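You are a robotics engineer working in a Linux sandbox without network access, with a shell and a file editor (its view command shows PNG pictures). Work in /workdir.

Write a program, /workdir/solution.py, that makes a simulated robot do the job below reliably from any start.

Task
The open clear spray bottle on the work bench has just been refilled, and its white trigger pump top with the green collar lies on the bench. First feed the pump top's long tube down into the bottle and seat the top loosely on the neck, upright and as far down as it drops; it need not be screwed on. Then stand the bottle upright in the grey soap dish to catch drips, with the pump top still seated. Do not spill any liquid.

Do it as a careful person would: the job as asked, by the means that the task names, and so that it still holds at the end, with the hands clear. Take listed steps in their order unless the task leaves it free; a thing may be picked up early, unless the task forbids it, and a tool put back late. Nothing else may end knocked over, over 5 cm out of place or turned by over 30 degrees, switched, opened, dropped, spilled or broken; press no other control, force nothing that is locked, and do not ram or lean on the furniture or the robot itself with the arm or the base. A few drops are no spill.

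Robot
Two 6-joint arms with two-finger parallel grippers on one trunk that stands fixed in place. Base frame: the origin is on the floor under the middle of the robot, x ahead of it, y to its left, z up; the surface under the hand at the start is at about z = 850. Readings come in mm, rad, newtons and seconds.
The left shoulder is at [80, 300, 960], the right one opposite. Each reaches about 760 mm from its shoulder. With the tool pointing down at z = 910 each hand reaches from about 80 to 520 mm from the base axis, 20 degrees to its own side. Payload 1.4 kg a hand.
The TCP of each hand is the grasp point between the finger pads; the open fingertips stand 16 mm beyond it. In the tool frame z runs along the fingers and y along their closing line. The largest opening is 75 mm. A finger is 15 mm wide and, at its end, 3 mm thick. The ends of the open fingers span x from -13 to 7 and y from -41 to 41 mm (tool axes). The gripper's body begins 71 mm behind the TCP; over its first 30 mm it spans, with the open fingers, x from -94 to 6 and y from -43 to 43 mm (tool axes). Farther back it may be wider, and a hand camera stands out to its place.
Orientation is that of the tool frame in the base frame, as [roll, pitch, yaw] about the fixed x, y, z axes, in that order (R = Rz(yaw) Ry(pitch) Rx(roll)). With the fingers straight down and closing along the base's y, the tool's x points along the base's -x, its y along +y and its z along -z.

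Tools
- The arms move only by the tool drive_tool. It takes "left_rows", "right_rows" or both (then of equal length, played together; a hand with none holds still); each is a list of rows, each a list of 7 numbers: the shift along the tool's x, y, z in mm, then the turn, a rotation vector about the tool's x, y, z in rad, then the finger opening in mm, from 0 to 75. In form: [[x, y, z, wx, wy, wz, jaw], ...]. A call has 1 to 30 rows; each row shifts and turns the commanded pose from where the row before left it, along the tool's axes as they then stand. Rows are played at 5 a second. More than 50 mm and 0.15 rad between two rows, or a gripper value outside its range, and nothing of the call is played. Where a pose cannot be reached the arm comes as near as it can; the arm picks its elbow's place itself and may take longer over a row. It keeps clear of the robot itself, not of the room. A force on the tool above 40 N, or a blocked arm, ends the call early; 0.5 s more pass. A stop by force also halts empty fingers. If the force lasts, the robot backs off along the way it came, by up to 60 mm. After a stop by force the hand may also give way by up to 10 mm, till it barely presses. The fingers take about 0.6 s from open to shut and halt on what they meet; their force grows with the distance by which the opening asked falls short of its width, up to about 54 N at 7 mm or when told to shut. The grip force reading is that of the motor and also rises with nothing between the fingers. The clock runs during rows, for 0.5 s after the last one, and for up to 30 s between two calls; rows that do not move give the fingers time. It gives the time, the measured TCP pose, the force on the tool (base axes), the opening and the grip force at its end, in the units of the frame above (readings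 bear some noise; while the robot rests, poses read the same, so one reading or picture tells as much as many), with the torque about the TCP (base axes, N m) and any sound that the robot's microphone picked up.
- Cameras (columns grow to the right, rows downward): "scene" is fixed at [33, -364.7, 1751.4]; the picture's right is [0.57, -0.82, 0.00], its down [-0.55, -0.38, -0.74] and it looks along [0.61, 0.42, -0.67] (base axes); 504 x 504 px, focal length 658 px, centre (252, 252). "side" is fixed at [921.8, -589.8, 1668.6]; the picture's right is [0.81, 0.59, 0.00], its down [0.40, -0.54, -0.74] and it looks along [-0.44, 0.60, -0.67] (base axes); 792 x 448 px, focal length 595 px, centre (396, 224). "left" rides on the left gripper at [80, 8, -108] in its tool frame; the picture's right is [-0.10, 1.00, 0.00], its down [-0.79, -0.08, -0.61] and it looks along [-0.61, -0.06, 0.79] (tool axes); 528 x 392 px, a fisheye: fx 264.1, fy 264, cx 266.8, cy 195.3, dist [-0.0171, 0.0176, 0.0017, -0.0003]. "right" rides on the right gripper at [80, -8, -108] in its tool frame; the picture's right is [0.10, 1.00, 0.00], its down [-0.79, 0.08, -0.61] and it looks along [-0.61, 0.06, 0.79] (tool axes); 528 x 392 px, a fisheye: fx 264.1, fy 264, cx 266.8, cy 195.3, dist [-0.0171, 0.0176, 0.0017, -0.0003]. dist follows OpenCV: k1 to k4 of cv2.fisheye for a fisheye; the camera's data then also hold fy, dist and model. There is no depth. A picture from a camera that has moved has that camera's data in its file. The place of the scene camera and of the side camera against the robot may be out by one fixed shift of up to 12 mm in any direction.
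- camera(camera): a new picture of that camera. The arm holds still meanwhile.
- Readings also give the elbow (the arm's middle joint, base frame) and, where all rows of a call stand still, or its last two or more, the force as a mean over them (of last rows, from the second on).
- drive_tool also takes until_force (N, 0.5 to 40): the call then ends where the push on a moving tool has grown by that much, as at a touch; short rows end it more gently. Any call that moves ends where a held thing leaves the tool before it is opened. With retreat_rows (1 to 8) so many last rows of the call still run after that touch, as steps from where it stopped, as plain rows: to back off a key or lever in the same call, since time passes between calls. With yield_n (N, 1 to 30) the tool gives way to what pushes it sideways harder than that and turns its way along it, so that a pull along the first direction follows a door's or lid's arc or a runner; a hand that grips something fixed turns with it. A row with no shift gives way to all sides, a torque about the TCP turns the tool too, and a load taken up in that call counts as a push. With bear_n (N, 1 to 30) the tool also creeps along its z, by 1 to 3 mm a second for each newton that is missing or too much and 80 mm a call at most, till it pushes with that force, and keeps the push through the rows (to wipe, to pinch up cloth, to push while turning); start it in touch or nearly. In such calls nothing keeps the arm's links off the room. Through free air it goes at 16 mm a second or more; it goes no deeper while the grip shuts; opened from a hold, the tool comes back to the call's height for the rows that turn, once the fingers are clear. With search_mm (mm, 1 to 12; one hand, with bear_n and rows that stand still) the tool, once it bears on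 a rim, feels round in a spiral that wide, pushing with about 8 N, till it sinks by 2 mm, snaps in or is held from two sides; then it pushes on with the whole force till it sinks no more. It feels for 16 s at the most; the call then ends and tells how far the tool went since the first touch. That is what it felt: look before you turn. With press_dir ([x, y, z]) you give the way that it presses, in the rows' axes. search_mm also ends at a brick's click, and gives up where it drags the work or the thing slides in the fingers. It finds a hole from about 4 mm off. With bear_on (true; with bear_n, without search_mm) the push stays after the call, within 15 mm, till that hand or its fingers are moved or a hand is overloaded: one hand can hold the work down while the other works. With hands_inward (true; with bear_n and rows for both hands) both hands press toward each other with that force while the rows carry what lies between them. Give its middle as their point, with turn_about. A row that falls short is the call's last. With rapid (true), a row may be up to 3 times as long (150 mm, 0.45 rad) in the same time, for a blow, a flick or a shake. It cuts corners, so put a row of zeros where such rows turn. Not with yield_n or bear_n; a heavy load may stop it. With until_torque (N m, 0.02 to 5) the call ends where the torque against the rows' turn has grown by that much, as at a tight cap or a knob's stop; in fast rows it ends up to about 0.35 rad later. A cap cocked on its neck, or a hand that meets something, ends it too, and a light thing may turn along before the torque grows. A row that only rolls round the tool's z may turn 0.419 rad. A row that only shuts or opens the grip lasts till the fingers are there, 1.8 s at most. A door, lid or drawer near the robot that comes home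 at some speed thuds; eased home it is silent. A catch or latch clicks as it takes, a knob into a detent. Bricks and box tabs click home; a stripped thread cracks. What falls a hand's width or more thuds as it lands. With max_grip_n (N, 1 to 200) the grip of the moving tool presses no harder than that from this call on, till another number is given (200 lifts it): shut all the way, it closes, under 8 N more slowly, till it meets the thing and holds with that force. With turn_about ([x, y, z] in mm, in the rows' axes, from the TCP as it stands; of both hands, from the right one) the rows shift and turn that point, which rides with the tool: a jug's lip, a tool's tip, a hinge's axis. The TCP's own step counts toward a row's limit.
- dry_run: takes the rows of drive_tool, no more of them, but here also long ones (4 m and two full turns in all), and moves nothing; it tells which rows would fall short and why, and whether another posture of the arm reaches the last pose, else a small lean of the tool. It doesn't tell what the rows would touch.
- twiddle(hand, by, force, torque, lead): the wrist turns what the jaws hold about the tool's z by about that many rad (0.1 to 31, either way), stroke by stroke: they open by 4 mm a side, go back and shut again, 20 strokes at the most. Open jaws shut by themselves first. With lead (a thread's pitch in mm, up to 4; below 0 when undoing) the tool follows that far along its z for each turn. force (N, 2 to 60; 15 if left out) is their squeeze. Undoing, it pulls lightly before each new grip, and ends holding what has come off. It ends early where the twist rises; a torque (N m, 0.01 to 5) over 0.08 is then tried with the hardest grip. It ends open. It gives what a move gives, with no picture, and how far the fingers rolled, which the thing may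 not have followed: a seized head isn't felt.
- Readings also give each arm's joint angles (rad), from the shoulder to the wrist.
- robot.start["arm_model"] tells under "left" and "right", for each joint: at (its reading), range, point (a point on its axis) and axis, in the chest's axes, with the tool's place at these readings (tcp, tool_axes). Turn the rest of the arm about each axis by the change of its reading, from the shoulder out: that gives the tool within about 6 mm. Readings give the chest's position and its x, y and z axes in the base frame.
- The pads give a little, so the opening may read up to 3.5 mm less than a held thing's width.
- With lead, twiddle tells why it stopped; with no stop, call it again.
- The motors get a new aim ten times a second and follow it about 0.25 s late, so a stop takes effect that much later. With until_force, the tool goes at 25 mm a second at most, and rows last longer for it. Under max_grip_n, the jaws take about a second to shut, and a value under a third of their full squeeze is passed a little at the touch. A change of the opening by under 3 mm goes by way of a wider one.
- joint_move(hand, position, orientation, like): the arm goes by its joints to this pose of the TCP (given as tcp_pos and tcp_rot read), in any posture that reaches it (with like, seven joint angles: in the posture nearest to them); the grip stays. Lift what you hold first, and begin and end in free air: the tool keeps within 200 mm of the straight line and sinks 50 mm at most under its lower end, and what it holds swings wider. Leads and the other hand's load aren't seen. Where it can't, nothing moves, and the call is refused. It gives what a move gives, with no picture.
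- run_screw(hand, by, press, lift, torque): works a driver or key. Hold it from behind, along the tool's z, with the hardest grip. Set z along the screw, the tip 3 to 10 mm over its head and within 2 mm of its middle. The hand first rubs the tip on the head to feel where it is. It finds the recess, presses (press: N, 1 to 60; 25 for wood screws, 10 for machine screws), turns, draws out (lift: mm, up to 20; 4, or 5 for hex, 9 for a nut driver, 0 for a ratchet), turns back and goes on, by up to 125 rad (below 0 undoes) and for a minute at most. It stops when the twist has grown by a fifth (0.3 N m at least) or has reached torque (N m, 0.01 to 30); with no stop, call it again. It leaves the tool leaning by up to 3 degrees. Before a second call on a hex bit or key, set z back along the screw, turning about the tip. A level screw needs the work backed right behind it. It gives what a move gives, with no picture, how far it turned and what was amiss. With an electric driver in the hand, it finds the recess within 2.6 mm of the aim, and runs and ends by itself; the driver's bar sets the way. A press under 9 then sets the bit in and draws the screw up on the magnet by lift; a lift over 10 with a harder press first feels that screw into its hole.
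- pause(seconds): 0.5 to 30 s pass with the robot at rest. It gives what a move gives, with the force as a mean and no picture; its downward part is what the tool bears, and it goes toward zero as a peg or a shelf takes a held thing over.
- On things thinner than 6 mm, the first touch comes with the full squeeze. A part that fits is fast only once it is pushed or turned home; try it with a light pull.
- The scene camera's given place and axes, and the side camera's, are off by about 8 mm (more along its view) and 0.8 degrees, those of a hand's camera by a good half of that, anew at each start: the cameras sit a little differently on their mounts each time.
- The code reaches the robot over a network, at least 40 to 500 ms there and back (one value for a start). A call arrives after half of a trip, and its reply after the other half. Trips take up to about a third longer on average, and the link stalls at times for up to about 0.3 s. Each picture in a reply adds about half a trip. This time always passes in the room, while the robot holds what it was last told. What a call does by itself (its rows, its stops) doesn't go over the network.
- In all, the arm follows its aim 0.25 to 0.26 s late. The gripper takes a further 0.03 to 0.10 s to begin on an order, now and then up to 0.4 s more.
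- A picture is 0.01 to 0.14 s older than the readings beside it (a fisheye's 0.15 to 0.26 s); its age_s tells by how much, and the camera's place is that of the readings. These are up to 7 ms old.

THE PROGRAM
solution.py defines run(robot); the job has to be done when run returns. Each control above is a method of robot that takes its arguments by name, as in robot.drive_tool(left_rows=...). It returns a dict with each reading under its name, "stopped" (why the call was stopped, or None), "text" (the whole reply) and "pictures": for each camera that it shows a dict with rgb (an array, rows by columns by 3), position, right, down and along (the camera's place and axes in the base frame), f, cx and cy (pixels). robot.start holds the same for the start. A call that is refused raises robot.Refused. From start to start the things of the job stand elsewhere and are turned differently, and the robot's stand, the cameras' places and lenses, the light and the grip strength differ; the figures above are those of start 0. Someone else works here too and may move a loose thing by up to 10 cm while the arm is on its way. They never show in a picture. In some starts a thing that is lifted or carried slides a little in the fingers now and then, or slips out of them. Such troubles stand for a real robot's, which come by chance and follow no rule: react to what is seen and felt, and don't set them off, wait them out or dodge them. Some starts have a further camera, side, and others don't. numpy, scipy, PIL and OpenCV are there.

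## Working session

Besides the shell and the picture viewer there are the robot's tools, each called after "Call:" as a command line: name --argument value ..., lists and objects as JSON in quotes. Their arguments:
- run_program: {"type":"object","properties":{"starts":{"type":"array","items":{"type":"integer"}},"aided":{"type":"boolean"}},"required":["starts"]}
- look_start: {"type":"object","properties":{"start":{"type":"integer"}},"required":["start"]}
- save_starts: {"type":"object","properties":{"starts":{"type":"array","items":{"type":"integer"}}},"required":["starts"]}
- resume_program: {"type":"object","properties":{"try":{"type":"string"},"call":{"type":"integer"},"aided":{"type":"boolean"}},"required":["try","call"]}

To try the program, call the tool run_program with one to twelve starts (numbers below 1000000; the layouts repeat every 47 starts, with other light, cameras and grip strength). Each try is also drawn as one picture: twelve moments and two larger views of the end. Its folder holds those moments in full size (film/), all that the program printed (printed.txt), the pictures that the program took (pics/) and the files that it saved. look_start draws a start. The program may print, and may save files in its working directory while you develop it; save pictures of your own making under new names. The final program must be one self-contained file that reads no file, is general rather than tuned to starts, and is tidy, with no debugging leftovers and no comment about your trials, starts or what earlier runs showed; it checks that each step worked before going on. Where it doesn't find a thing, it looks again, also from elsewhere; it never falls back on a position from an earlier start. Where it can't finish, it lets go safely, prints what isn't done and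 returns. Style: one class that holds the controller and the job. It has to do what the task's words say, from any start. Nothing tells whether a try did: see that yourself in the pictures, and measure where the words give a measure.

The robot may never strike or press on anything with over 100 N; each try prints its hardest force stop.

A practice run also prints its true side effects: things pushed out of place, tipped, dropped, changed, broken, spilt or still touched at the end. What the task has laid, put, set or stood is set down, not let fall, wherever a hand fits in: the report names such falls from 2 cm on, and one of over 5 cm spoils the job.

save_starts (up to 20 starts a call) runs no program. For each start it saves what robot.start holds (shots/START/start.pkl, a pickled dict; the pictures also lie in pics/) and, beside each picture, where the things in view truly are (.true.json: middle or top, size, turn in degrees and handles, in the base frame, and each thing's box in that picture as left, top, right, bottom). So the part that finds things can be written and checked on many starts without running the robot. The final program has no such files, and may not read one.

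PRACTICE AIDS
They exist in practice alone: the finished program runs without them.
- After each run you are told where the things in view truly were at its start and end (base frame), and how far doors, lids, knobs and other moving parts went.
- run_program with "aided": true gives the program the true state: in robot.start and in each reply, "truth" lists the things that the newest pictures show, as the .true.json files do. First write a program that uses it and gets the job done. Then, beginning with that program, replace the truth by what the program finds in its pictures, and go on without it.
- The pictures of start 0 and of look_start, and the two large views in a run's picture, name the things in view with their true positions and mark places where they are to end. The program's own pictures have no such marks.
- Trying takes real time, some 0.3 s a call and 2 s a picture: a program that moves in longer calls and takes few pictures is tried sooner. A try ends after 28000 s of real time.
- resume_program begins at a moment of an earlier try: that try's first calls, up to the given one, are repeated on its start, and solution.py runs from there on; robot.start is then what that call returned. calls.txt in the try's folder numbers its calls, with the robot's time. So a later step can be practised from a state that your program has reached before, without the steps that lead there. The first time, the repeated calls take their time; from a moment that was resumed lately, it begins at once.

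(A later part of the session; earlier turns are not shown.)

View /workdir/dev/a.png

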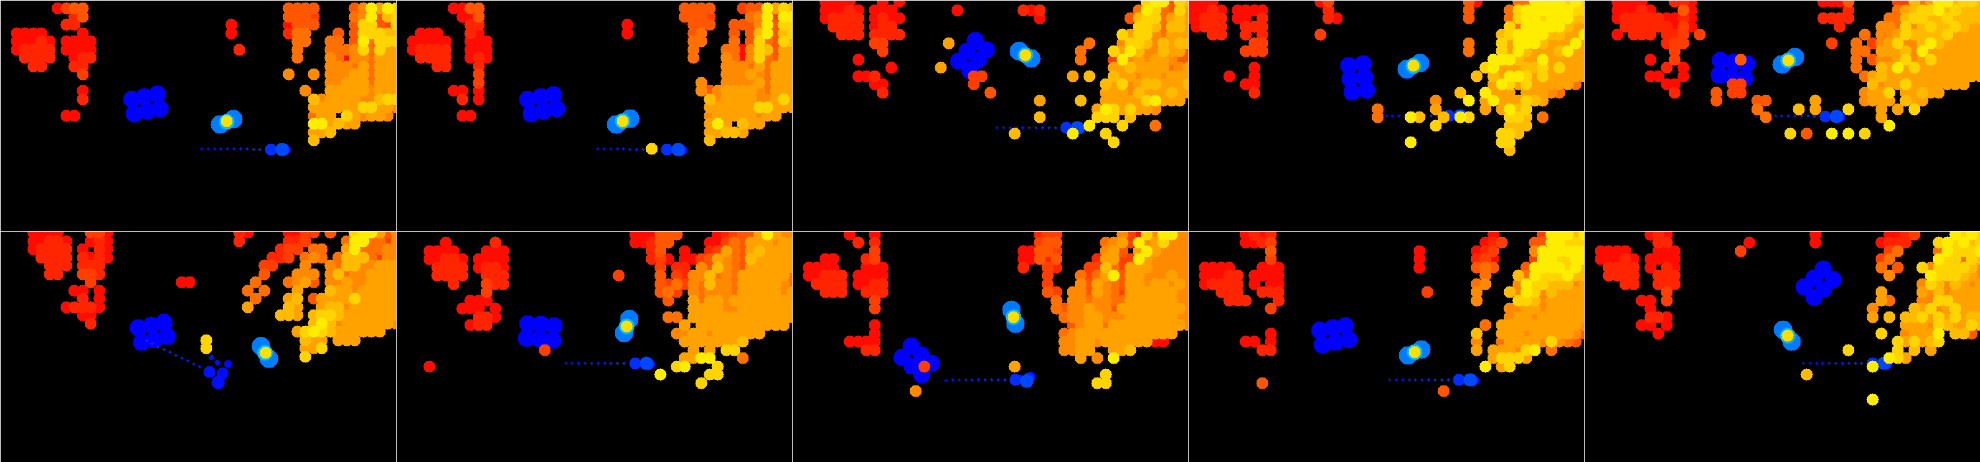

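```bash
cd /workdir/dev; wc -l parts/*; cat parts/10_head.py parts/12_shapes.py parts/20_arm.py
```

```text
   41 parts/10_head.py
   55 parts/12_shapes.py
  150 parts/20_arm.py
  165 parts/24_move.py
  134 parts/28_cal.py
  240 parts/30_see.py
  785 total
"""Seat a trigger pump top on its spray bottle, then stand the bottle in the soap dish.

Poses are 4 x 4 matrices in the base frame, in mm. A "read" pose is what the motors
report; all other poses are true ones, corrected by a calibration from the hand cameras.
A "hold" is the pose of a thing in the tool frame.
"""
import cv2
import numpy as np
from numpy.linalg import inv, norm
from scipy import ndimage
from scipy.spatial.distance import cdist
from scipy.spatial.transform import Rotation

BENCH = 850.0
UP = np.array([0.0, 0.0, 1.0])
SIDE = {"left": 1.0, "right": -1.0}
OTHER = {"left": "right", "right": "left"}

# The arm: links from the shoulder out, the wrist in the tool frame, and for each joint the
# range that is used, its stiffness (N m per rad) and how far friction makes it trail (rad).
LINKS = np.array([264.0, 252.3, 74.0])
WRIST = np.array([-44.0, 0.0, -166.4])
JOINT_LOW = np.array([-1.4, -0.65, 0.2, -1.29, -1.53, -2.06])
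JOINT_HIGH = np.array([1.4, 2.05, 2.6, 1.77, 1.53, 2.06])
STIFFNESS = np.array([80.0, 80.0, 80.0, 10.0, 10.0, 10.0])
FRICTION = np.radians([0.2, 0.5, 0.4, 0.4, 0.35, 0.3])
FINGERTIPS = np.array([[6.2, -39.2, 16.0], [6.2, 39.2, 16.0]])
OPEN = 75.0
STANDOFF = 70.0

# Places of the right camera, mirrored for the left: position, heading, pitch and roll.
CALIBRATION_LOOKS = [
    ((220, -440, 1100), 20, 42, 0), ((200, -430, 1250), 5, 40, -40),
    ((170, -300, 1270), 20, 34, 0), ((250, -250, 1300), 15, 25, 50),
    ((260, -170, 1200), 25, 45, 40), ((230, -130, 1080), -15, 35, 0),
    ((220, -220, 1130), 10, 35, -50)]
SURVEY_LOOKS = [
    ((240, -135, 1170), 0, 58, 0), ((210, -260, 1050), 12, 42, 0), ((210, -410, 1160), 22, 54, 0)]
FURTHER_LOOKS = [
    ((230, -320, 1200), -22, 56, 0), ((200, -150, 1120), 0, 76, 0),
    ((320, -180, 1290), 10, 54, 0), ((200, -400, 1120), 10, 74, 0)]

# Heights on the bottle, in the dish and on the pump top, whose origin is the middle of its
# collar, with the nozzle toward +x. SEATED is that origin's height on the bottle.
WAIST, RIM, SEATED = 171.0, 238.0, 233.0
DISH_FLOOR = 9.0
COLLAR_EDGE, TUBE_TIP = -11.5, -217.0
WEIGHT = {"bottle": 2.8, "top": 0.3}

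# Each part is a stack of rings: height, half length, half width, squareness, shift along x.
# The head and the nozzle are stacked along x and shifted along z instead.
RINGS = {
    "body": [(0, 33.6, 19.6, 3, 0), (5, 36.3, 20.5, 3.2, 0), (40, 42.8, 21.5, 3.4, 0),
             (80, 47.2, 23.5, 3.3, 0), (110, 45.8, 26, 2.8, 0), (130, 42.8, 25.4, 2.7, 0),
             (145, 34.8, 23.6, 2.4, 0), (160, 22.3, 21.3, 2, 0)],
    "neck": [(160, 21.8, 21.8, 2, 0), (180, 22.3, 22.3, 2, 0), (195, 21, 21, 2, 0),
             (205, 17.8, 17.8, 2, 0), (213, 13.6, 13.6, 2, 0), (236, 14, 14, 2, 0)],
    "dish": [(0.5, 46, 28.5, 4, 0), (8, 53, 35.6, 4.3, 0), (22.3, 61, 44, 4.5, 0)],
    "collar": [(-10.7, 16.9, 16.9, 2, 0), (10, 16.7, 16.7, 2, 0), (12, 15.6, 15.6, 2, 0)],
    "tube": [(-217, 2.4, 2.4, 2, 6), (-170, 2.4, 2.4, 2, 2.4), (-110, 2.2, 2.2, 2, 0),
             (-28, 2, 2, 2, 0)],
    "head": [(-39.5, 5, 6, 2.5, 31), (-32, 13.5, 9.5, 3, 37), (-21, 20, 12, 3, 38),
             (0, 23, 12.3, 3, 34), (15, 19, 12, 3, 35.6), (28, 14, 10.7, 3, 39),
             (44, 9.5, 10, 3, 41)],
    "nozzle": [(45, 8.5, 8.5, 3, 41), (54, 7.7, 7.7, 3, 41), (57, 4.3, 4.3, 2.5, 41)]}
PARTS = {"bottle": ["body", "neck"], "dish": ["dish"], "top": ["collar", "tube", "head", "nozzle"]}
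GREEN_PARTS = ["collar", "nozzle"]

# For a first search: points of each thing, the map that they are looked up in, and a weight.
CIRCLE = np.array([(np.cos(a), np.sin(a), 0) for a in np.arange(8) * np.pi / 4])
PROBES = {
    "bottle": [(np.outer([135, 160, 180, 200, 215], UP), "bluish", 1),
               (CIRCLE * 22 + 15 * UP, "blue", 1)],
    "dish": [(CIRCLE * 35 + 15 * UP, "bluish", 1.2), (CIRCLE * 35 + 15 * UP, "blue", -0.7),
             (CIRCLE * 90 + 15 * UP, "bluish", -1)],
    "top": [(np.vstack([np.eye(3), -np.eye(3)]) * 10, "greenish", 1)],
    "tube": [(np.outer(np.arange(-205, -30, 15), UP), "thin", 1)],
    "head": [([(52, 0, 41)], "spot", 1), ([(-28, 0, 38), (20, 0, 42), (36, 0, 40)], "pale", 1)]}
SPREAD = {"bottle": (10, 10, 4, 0.5, 0.5, 15), "dish": (10, 10, 1, 0, 0, 15),
          "top": (5, 5, 5, 4, 4, 12)}
FAIR_MATCH, CLEAR_MATCH = 0.45, 0.62
SHADOW = {"bottle": 70, "dish": 20, "top": 25}

# For keeping clear: balls (x, y, z, radius) that cover the hand, one finger and the things.
BALLS = {
    "hand": [(x, y, -88, 26) for x in (-18, -70) for y in (-20, 20)]
    + [(-44, 0, -128, 33), (10, 0, -113, 12), (40, 0, -113, 12), (77, 0, -111, 20)],
    "finger": [(-1, 2, 8, 8), (-8, 4, -10, 13), (-10, 7, -34, 16), (-34, 6, -34, 13),
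               (-12, 11, -58, 18), (-45, 10, -56, 18), (-80, 6, -66, 15)],
    "bottle": [(x, 0, z, 28) for x in (-22, 22) for z in (28, 60, 92, 124)]
    + [(0, 0, 160, 25), (0, 0, 190, 24), (0, 0, 224, 18)],
    "dish": [(x, y, 0, 26) for x in (-40, 0, 40) for y in (-22, 22)],
    "top": [(0, 0, 0, 19), (-19, 0, 38, 21), (14, 0, 38, 19), (45, 0, 41, 13), (34, 0, 10, 8),
            (41, 0, -14, 8)] + [(0, 0, z, 5) for z in range(-214, -20, 20)]}


class SprayBottleJob:
    """The controller and the job. A step that fails raises RuntimeError."""

    def __init__(self, robot):
        self.robot = robot
        self.reading = robot.start
        self.command = {hand: self.read_pose(hand) for hand in SIDE}
        self.jaw = {hand: OPEN for hand in SIDE}
        self.load = {hand: 0.0 for hand in SIDE}
        self.start_joints = {hand: self.read_joints(hand) for hand in SIDE}
        self.joint_error = {hand: np.zeros(6) for hand in SIDE}
        self.base_error = {hand: np.zeros(3) for hand in SIDE}
        self.mount_error = {hand: np.eye(4) for hand in SIDE}
        self.unblocked = {}
        self.random = np.random.default_rng(0)
        self.surfaces = {part: self.surface(part) for part in RINGS}
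        self.where = {}
        self.bench_edge = 0.0
        self.clutter = np.zeros((0, 4))
        self.holder = self.held = self.hold = None

    # ---------------------------------------------------------------- geometry

    @staticmethod
    def frame(position=(0, 0, 0), turn=(0, 0, 0)):
        """The pose with this position and rotation vector."""
        pose = np.eye(4)
        pose[:3, :3] = cv2.Rodrigues(np.array(turn, float))[0]
        pose[:3, 3] = position
        return pose

    @staticmethod
    def turned(axis, degrees):
        """Turns about the axis "x", "y" or "z", as poses."""
        a, b = {"x": (1, 2), "y": (2, 0), "z": (0, 1)}[axis]
        angle = np.radians(degrees)
        pose = np.zeros(np.shape(angle) + (4, 4)) + np.eye(4)
        pose[..., a, a] = pose[..., b, b] = np.cos(angle)
        pose[..., b, a], pose[..., a, b] = np.sin(angle), -np.sin(angle)
        return pose

    @staticmethod
    def shifted(pose, shift):
        change = np.zeros(np.shape(shift)[:-1] + (4, 4))
        change[..., :3, 3] = shift
        return pose + change

    def backed(self, pose, distance):
        return self.shifted(pose, -np.asarray(distance)[..., None] * pose[..., :3, 2])

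    def aimed(self, position, heading, pitch, roll=0.0):
        """Tool poses whose fingers point along a heading, pitched down and rolled (degrees)."""
        axes = self.turned("z", heading) @ self.turned("y", 90 + pitch) @ self.turned("z", roll)
        return self.shifted(axes, position)

    @staticmethod
    def placed(pose, points):
        return np.asarray(points, float) @ pose[:3, :3].T + pose[:3, 3]

    @staticmethod
    def turn_of(pose):
        return Rotation.from_matrix(pose[:3, :3]).as_rotvec()

    @staticmethod
    def heading_of(vector):
        return np.degrees(np.arctan2(vector[1], vector[0]))

    @staticmethod
    def tilt_of(pose):
        return np.degrees(np.arccos(np.clip(pose[2, 2], -1, 1)))

    def apart(self, a, b):
        """The distance and the angle between two poses."""
        step = inv(a) @ b
        return norm(step[:3, 3]), norm(self.turn_of(step))

    # -------------------------------------------------------------- kinematics

    @staticmethod
    def arm_root(hand):
        return np.array([60.0, 300.0 * SIDE[hand], 960.0])

    def joints(self, hand, read):
        """Joint angles of read poses; out of reach, the elbow comes out straight."""
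        x, y, z = np.moveaxis(read[..., :3, :] @ np.r_[WRIST, 1] - self.arm_root(hand), -1, 0)
        swing = np.arctan2(y, x)
        axes = self.turned("z", -np.degrees(swing)) @ read
        lean = (np.arctan2(axes[..., 0, 2], axes[..., 2, 2]) + 1) % (2 * np.pi) - 1
        upper, fore, last = LINKS
        out, rise = np.hypot(x, y) - 20 - last * np.sin(lean), z - last * np.cos(lean)
        cosine = np.clip((out**2 + rise**2 - upper**2 - fore**2) / (2 * upper * fore), -1, 1)
        elbow = np.arccos(cosine)
        shoulder = np.arctan2(out, rise) - np.arctan2(fore * np.sin(elbow), upper + fore * cosine)
        return np.stack([swing, shoulder, elbow, lean - shoulder - elbow,
                         np.arcsin(np.clip(axes[..., 1, 2], -1, 1)),
                         np.arctan2(axes[..., 1, 0], axes[..., 1, 1])], axis=-1)

    def arm_points(self, hand, joints):
        """The elbow, the joint after it and the wrist."""
        leans = np.cumsum(joints[1:4])
        out = 20 + np.cumsum(LINKS * np.sin(leans))
        return self.arm_root(hand) + np.column_stack(
            [out * np.cos(joints[0]), out * np.sin(joints[0]), np.cumsum(LINKS * np.cos(leans))])

    def forward(self, hand, joints):
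        """The read pose of these joint angles."""
        pose = (self.frame(self.arm_points(hand, joints)[2], (0, 0, joints[0]))
                @ self.frame(turn=(0, joints[1:4].sum(), 0))
                @ self.frame(turn=(-joints[4], 0, 0)) @ self.frame(turn=(0, 0, joints[5])))
        return self.shifted(pose, -pose[:3, :3] @ WRIST)

    def pose_at(self, hand, joints):
        """The true pose at these read joint angles."""
        return self.shifted(self.forward(hand, joints + self.joint_error[hand]),
                            self.base_error[hand])

    def joints_for(self, hand, pose):
        """The read joint angles at which the tool truly has this pose."""
        return (self.joints(hand, self.shifted(pose, -self.base_error[hand]))
                - self.joint_error[hand])

    def slack(self, hand, poses):
        """How far the tightest joint stays from its end; negative if a pose is out of reach."""
        joints = self.joints_for(hand, poses)
        return np.minimum(joints - JOINT_LOW, JOINT_HIGH - joints).min(-1)

    def read_pose(self, hand):
        turn = Rotation.from_euler("xyz", self.reading[hand + "_tcp_rot"]).as_rotvec()
        return self.frame(self.reading[hand + "_tcp_pos"], turn)

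    def read_joints(self, hand):
        return self.joints(hand, self.read_pose(hand))

    def pose(self, hand):
        return self.pose_at(hand, self.read_joints(hand))

    def gap(self, hand):
        return self.reading[hand + "_finger_gap"]

    def bearing(self, hand, pose):
        return self.heading_of(pose[:3, 3] - self.arm_root(hand))

    def eye_pose(self, hand, eye, heading, pitch, roll=0.0):
        """The tool pose that puts the hand's camera at this place."""
        return self.aimed(eye, heading, pitch, roll) @ self.frame((-80, -8 * SIDE[hand], 108))

    def mirrored_look(self, hand, look):
        (x, y, z), heading, pitch, roll = look
        sign = -SIDE[hand]
        return self.eye_pose(hand, (x, sign * y, z), sign * heading, pitch, sign * roll)
```

```bash
cd /workdir/dev; cat parts/24_move.py parts/28_cal.py
```

```text
    # ------------------------------------------------------------------ motion

    @staticmethod
    def eased(steps):
        """Shares of a way that begin and end gently, none longer than one of so many steps."""
        even = np.linspace(0, 1, int(1.4 * steps) + 2)[1:]
        return 0.2 * even + 0.8 * even**2 * (3 - 2 * even)

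    def line(self, start, end, step, turn):
        """Poses along a straight line, at most so many mm and rad apart."""
        steps = max(np.divide(self.apart(start, end), (step, turn)))
        whole_turn, whole_shift = self.turn_of(inv(start) @ end), (end - start)[:3, 3]
        return [self.shifted(start @ self.frame(turn=whole_turn * share), whole_shift * share)
                for share in (self.eased(steps) if steps > 1 else [1])]

    def arc(self, hand, start, end, step):
        """Joint angles along a straight line between two postures, about so many mm apart."""
        poses = [self.forward(hand, joints) for joints in np.linspace(start, end, 5)]
        distance, angle = np.sum([self.apart(a, b) for a, b in zip(poses, poses[1:])], axis=0)
        return list(start + np.outer(self.eased(max(distance, 330 * angle) / step), end - start))

    def sag(self, hand, joints):
        """How far the soft joints give under the hand's load."""
        heights = np.array([self.forward(hand, joints + axis)[2, 3] for axis in np.eye(7, 6) / 1e3])
        return (heights[:6] - heights[6]) * self.load[hand] / STIFFNESS

    def commands(self, hand, postures, lag=0.0):
        """Read poses that lead the arm through postures, ahead by its friction and its sag."""
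        path, before = [self.command[hand]], self.read_joints(hand)
        for joints in postures:
            way = np.clip((joints - before) / 0.015, -1, 1)
            lag, before = lag + np.maximum(FRICTION - lag * np.sign(way), 0) * way, joints
            aim = np.clip(joints + lag + self.sag(hand, joints), JOINT_LOW, JOINT_HIGH)
            path += self.line(path[-1], self.forward(hand, aim), 49, 0.148)
        return path[1:]

    def drive(self, paths, rest=1):
        """Play read poses for one or both hands."""
        count = max(len(path) for path in paths.values()) + rest
        for first in range(0, count, 30):
            rows, command = {hand + "_rows": [] for hand in paths}, dict(self.command)
            for hand, path in paths.items():
                for index in range(first, min(first + 30, count)):
                    pose = path[index] if index < len(path) else command[hand]
                    step, command[hand] = inv(command[hand]) @ pose, pose
                    row = np.r_[step[:3, 3], self.turn_of(step), self.jaw[hand]]
                    rows[hand + "_rows"].append(row.tolist())
            self.reading = self.robot.drive_tool(**rows)
            stopped = self.reading["stopped"]
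            cut_short = stopped or "out of reach" in self.reading["text"]
            for hand in paths:
                self.command[hand] = self.read_pose(hand) if cut_short else command[hand]
            if self.held:
                self.where[self.held] = self.pose(self.holder) @ self.hold
            if stopped:
                raise RuntimeError(f"a move was stopped: {stopped}")
            if cut_short:
                return

    def slide(self, hand, *goals, step=18.0):
        """Go straight through poses, allowing for how far the joints now trail their command."""
        now, poses = self.read_joints(hand), [self.pose(hand)]
        for goal in goals:
            poses += self.line(poses[-1], goal, step, step / 250)
        lag = self.joints(hand, self.command[hand]) - now - self.sag(hand, now)
        self.drive({hand: self.commands(hand, self.joints_for(hand, np.array(poses[1:])), lag)})

    def settle(self, hand, goal, within=2.0, step=18.0, tries=4):
        """Go straight to a pose and correct until the tool is there."""
        for _ in range(tries):
            distance, angle = self.apart(self.pose(hand), goal)
            if distance < within and angle < 0.008 + 0.004 * within:
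                return
            self.slide(hand, goal, step=step)

    def bear(self, hand, load):
        """Aim at where the hand now is, so that it bears this load (N) and presses on nothing."""
        self.load[hand] = load
        goal = self.commands(hand, [self.read_joints(hand)])[-1]
        self.drive({hand: self.line(self.command[hand], goal, 10, 0.04)})

    def set_jaw(self, hand, opening):
        self.jaw[hand] = opening
        self.drive({hand: []}, rest=2)

    # ----------------------------------------------------------- keeping clear

    def balls(self, name, pose):
        balls = np.array(BALLS[name], float)
        return np.column_stack([self.placed(pose, balls[:, :3]), balls[:, 3]])

    def arm_balls(self, hand, joints):
        """Balls that cover the forearm, the hand and what it holds."""
        pose = self.pose_at(hand, joints)
        elbow, joint, wrist = self.arm_points(hand, joints)
        forearm = np.vstack([np.linspace(elbow, joint, 6), wrist])
        balls = [np.column_stack([forearm, np.full(7, 42)]), self.balls("hand", pose)]
        for side in (1, -1):
            finger = pose @ self.shifted(np.diag([1, side, 1, 1]), (0, side * self.gap(hand) / 2, 0))
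            balls.append(self.balls("finger", finger))
        if hand == self.holder:
            balls.append(self.balls(self.held, pose @ self.hold))
        return np.vstack(balls)

    def obstacles(self, **changes):
        """Balls for the clutter and the loose things; a thing can be put elsewhere or left out."""
        return np.vstack([self.clutter] + [
            self.balls(thing, pose) for thing, pose in {**self.where, **changes}.items()
            if pose is not None and thing != self.held])

    def all_obstacles(self, hand):
        """The obstacles together with the other arm."""
        other = OTHER[hand]
        return np.vstack([self.obstacles(), self.arm_balls(other, self.read_joints(other))])

    @staticmethod
    def gaps(balls, others):
        """For each ball, the space between it and the nearest of the others."""
        between = cdist(balls[:, :3], others[:, :3]) - others[:, 3]
        return between.min(1, initial=1e3) - balls[:, 3]

    def clearance(self, hand, joints, obstacles):
        balls = self.arm_balls(hand, joints)
        return min(self.gaps(balls, obstacles).min(), (balls[:, 2] - balls[:, 3]).min() - BENCH)

    def overhang(self, hand, poses):
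        """How far a held thing would be out toward the floor."""
        return np.maximum(self.bench_edge + 90 - poses[..., 0, 3], 0) * (hand == self.holder)

    def travel(self, hand, goal):
        """Go to a pose by the shortest way that keeps clear, over at most two stopovers."""
        start, obstacles = self.pose(hand), self.all_obstacles(hand)
        stops = [self.mirrored_look(hand, look) for look in SURVEY_LOOKS + CALIBRATION_LOOKS[:4]]
        for pose in (start, goal):
            inward = -self.turned("z", self.bearing(hand, pose))[:3, 0]
            stops += [self.backed(pose, 60)] + [
                self.shifted(pose, back * inward + rise * UP) for back, rise
                in ((0, 80), (0, 170), (40, 280), (70, 0), (70, 110), (150, 40), (150, 200))]
        joints = np.clip(self.joints_for(hand, np.array([start, goal] + stops)), JOINT_LOW, JOINT_HIGH)
        poses = np.array([self.pose_at(hand, posture) for posture in joints])
        costs = cdist(joints, joints) * 100 + cdist(poses[:, :3, 3], poses[:, :3, 3]) + 30
        costs += 3 * self.overhang(hand, poses)
        between = range(2, len(joints))
        routes = sorted([(0, 1)] + [(0, a, 1) for a in between]
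                        + [(0, a, b, 1) for a in between for b in between if a != b],
                        key=lambda route: costs[route[:-1], route[1:]].sum())
        room = [self.clearance(hand, posture, obstacles) for posture in joints[:2]]
        ample = {}

        def leeway(a, b):
            if (a, b) not in ample:
                postures = np.linspace(joints[a], joints[b], int(costs[a, b] / 30) + 3)
                wanted = (room + 120 * cdist(postures, joints[:2]) - 5).min(1, initial=30)
                ample[a, b] = min([self.clearance(hand, q, obstacles) for q in postures] - wanted)
            return ample[a, b]

        for shortfall in (0, 15):
            for route in routes:
                legs = list(zip(route, route[1:]))
                if all(leeway(a, b) > -shortfall for a, b in legs):
                    step = 36 if hand == self.holder else 47
                    postures = [q for a, b in legs for q in self.arc(hand, joints[a], joints[b], step)]
                    return self.drive({hand: self.commands(hand, postures)})
        raise RuntimeError(f"the {hand} arm has no clear way")

    # ----------------------------------------------------------------- cameras

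    def look(self, hand):
        """A new picture of a hand's camera, with the camera's true pose."""
        view = dict(self.robot.camera(camera=hand)["pictures"][hand])
        axes = Rotation.from_matrix(np.column_stack([view["right"], view["down"], view["along"]]))
        read = self.read_pose(hand)
        view.update(hand=hand, joints=self.joints(hand, read),
                    mount=inv(read) @ self.frame(view["position"], axes.as_rotvec()))
        view["pose"] = self.camera_pose(view)
        return view

    def camera_pose(self, view, play=0.0):
        hand = view["hand"]
        return self.pose_at(hand, view["joints"] + play) @ view["mount"] @ self.mount_error[hand]

    @staticmethod
    def stretch(view, angle):
        return 1 + sum(k * angle ** (2 * i + 2) for i, k in enumerate(view["dist"]))

    def project(self, view, points):
        """Pixels of points in a fisheye picture."""
        local = (np.asarray(points, float) - view["pose"][:3, 3]) @ view["pose"][:3, :3]
        radius = np.hypot(local[..., 0], local[..., 1]) + 1e-9
        angle = np.arctan2(radius, local[..., 2])
        scale = (angle * self.stretch(view, np.minimum(angle, 1.5)) / radius)[..., None]
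        return local[..., :2] * scale * [view["f"], view["fy"]] + [view["cx"], view["cy"]]

    # ------------------------------------------------------------- calibration

    def find_gripper(self, views):
        """Mask the gripper, which is dark in all of a hand's pictures, and return its tips."""
        stack = np.array([cv2.GaussianBlur(view["rgb"].max(2).astype(np.float32), (0, 0), 0.6)
                          for view in views])
        steady = np.median(stack / np.percentile(stack, 70, axis=(1, 2), keepdims=True), axis=0)
        view = views[0]
        dark = cv2.morphologyEx(np.uint8(steady < 0.6), cv2.MORPH_CLOSE, np.ones((15, 15)))
        self.unblocked[view["hand"]] = 1 - cv2.dilate(dark, np.ones((7, 7)))
        tips = []
        for guess in self.project({**view, "pose": view["mount"]}, FINGERTIPS):
            left, top = guess.astype(int) - 25
            patch = cv2.resize(steady[top:top + 60, left:left + 50], None, fx=4, fy=4,
                               interpolation=cv2.INTER_CUBIC)
            labels, _ = ndimage.label(patch < np.percentile(patch, [3, 70]).mean())
            rows, columns = np.nonzero(labels == 1 + np.bincount(labels.ravel())[1:].argmax())
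            apex = columns[rows <= rows.min() + 5].mean()
            tips.append([left + (apex + 0.5) / 4 - 0.5, top + rows.min() / 4 - 0.5])
        return np.array(tips)

    def features(self, view):
        """Rays (camera axes) and descriptors of keypoints, found in an upright panorama."""
        def direction(column, row):
            around, up = column / 330 - 1.5, row / 330 - 1.3
            return np.stack([np.cos(up) * np.cos(around), np.cos(up) * np.sin(around),
                             np.sin(up)], axis=-1)

        rays = direction(*np.meshgrid(np.arange(990), np.arange(660)))
        pixels = self.project(view, view["pose"][:3, 3] + rays).astype(np.float32)
        grey = cv2.GaussianBlur(view["rgb"].mean(2), (0, 0), 0.7)
        grey = np.uint8(np.clip(grey * 140 / np.percentile(grey, 70), 0, 255))
        panorama = cv2.remap(grey, pixels, None, cv2.INTER_CUBIC, borderMode=cv2.BORDER_REPLICATE)
        mask = cv2.remap(self.unblocked[view["hand"]], pixels, None, cv2.INTER_NEAREST)
        sift = cv2.SIFT_create(nfeatures=900, contrastThreshold=0.015, enable_precise_upscale=True)
        found = sift.detect(panorama, cv2.erode(mask, np.ones((13, 13))))
        upright = {key.pt: cv2.KeyPoint(*key.pt, key.size, 0, key.response, key.octave)
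                   for key in found if key.size < 14}
        keys, descriptors = sift.compute(panorama, list(upright.values()))
        if len(keys) < 2:
            return np.zeros((2, 3)), np.zeros((2, 128))
        rays = direction(*np.array([key.pt for key in keys]).T) @ view["pose"][:3, :3]
        return rays, np.sqrt(descriptors / descriptors.sum(1, keepdims=True))

    def match_features(self, views):
        """For each match between two pictures: their two indices and the two rays."""
        features = [self.features(view) for view in views]
        pairs, rays = [], []
        for i, (rays_i, descriptors_i) in enumerate(features):
            for j, (rays_j, descriptors_j) in enumerate(features[:i]):
                distance = np.sqrt(np.maximum(2 - 2 * descriptors_i @ descriptors_j.T, 0))
                partner, ranked = distance.argmin(1), np.sort(distance, axis=1)
                good = ((distance.argmin(0)[partner] == np.arange(len(partner)))
                        & (ranked[:, 0] < np.minimum(0.75 * ranked[:, 1], 0.35)))
                pairs += [(i, j)] * good.sum()
                rays += zip(rays_i[good], rays_j[partner[good]])
        return np.array(pairs), np.array(rays)

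    def set_errors(self, errors):
        """Adopt joint offsets and camera mount errors. The TCP reads true at the start pose."""
        for hand, values in zip(SIDE, errors.reshape(2, 12)):
            start = self.start_joints[hand]
            self.joint_error[hand] = values[:6]
            self.mount_error[hand] = self.frame(values[6:9], values[9:])
            self.base_error[hand] = (self.forward(hand, start)
                                     - self.forward(hand, start + values[:6]))[:3, 3]

    def calibrate(self, views):
        """Find the errors with which rays to the same features meet and the fingertips fit."""
        own = {hand: [view for view in views if view["hand"] == hand] for hand in SIDE}
        tips = {hand: self.find_gripper(own[hand]) for hand in SIDE}
        pairs, rays = self.match_features(views)
        count = len(pairs)
        arm = np.r_[np.radians([0.2, 0.2, 0.2, 3, 3, 3]), 3, 3, 6, np.radians([0.4, 0.4, 0.4])]
        play = np.radians([0.12, 0.06, 0.06, 0.06, 0.06, 0.06])
        spread = np.r_[arm, arm, np.tile(play, len(views))]

        def misfit(scaled):
            errors = scaled * spread
            self.set_errors(errors[:24])
            poses = np.array([self.camera_pose(view, wobble) for view, wobble
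                              in zip(views, errors[24:].reshape(-1, 6))])[pairs]
            world = np.einsum("nkij,nkj->nki", poses[..., :3, :3], rays)
            normals = np.cross((poses[:, 1, :3, 3] - poses[:, 0, :3, 3])[:, None], world)
            skew = (normals[:, 0] * world[:, 1]).sum(1) / norm(normals, axis=(1, 2))
            parts = [skew * views[0]["f"]]
            for hand, (view, *_) in own.items():
                mounted = {**view, "pose": view["mount"] @ self.mount_error[hand]}
                parts.append((self.project(mounted, FINGERTIPS) - tips[hand]).ravel())
            return np.concatenate(parts)

        scaled, unit = np.zeros(len(spread)), np.eye(len(spread))
        for tolerance in (15, 6, 3, 1.5, 0.8, 0.5, 0.5):
            residual = misfit(scaled)
            slope = np.column_stack([misfit(scaled + 0.01 * axis) - residual for axis in unit]) * 100
            step = np.zeros(len(spread))
            for _ in range(5):
                trust = 1 / (1 + ((residual + slope @ step)[:count] / tolerance) ** 2)
                weighted = slope.T * np.r_[trust / max(tolerance, 0.7) ** 2, np.full(8, 11.0)]
                step = -np.linalg.solve(weighted @ slope + unit, weighted @ residual + scaled)
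            scaled += step
        agreeing = (np.abs(misfit(scaled)[:count]) < 1).sum()
        for view, wobble in zip(views, (scaled * spread)[24:].reshape(-1, 6)):
            view["pose"] = self.camera_pose(view, wobble)
        return agreeing
```

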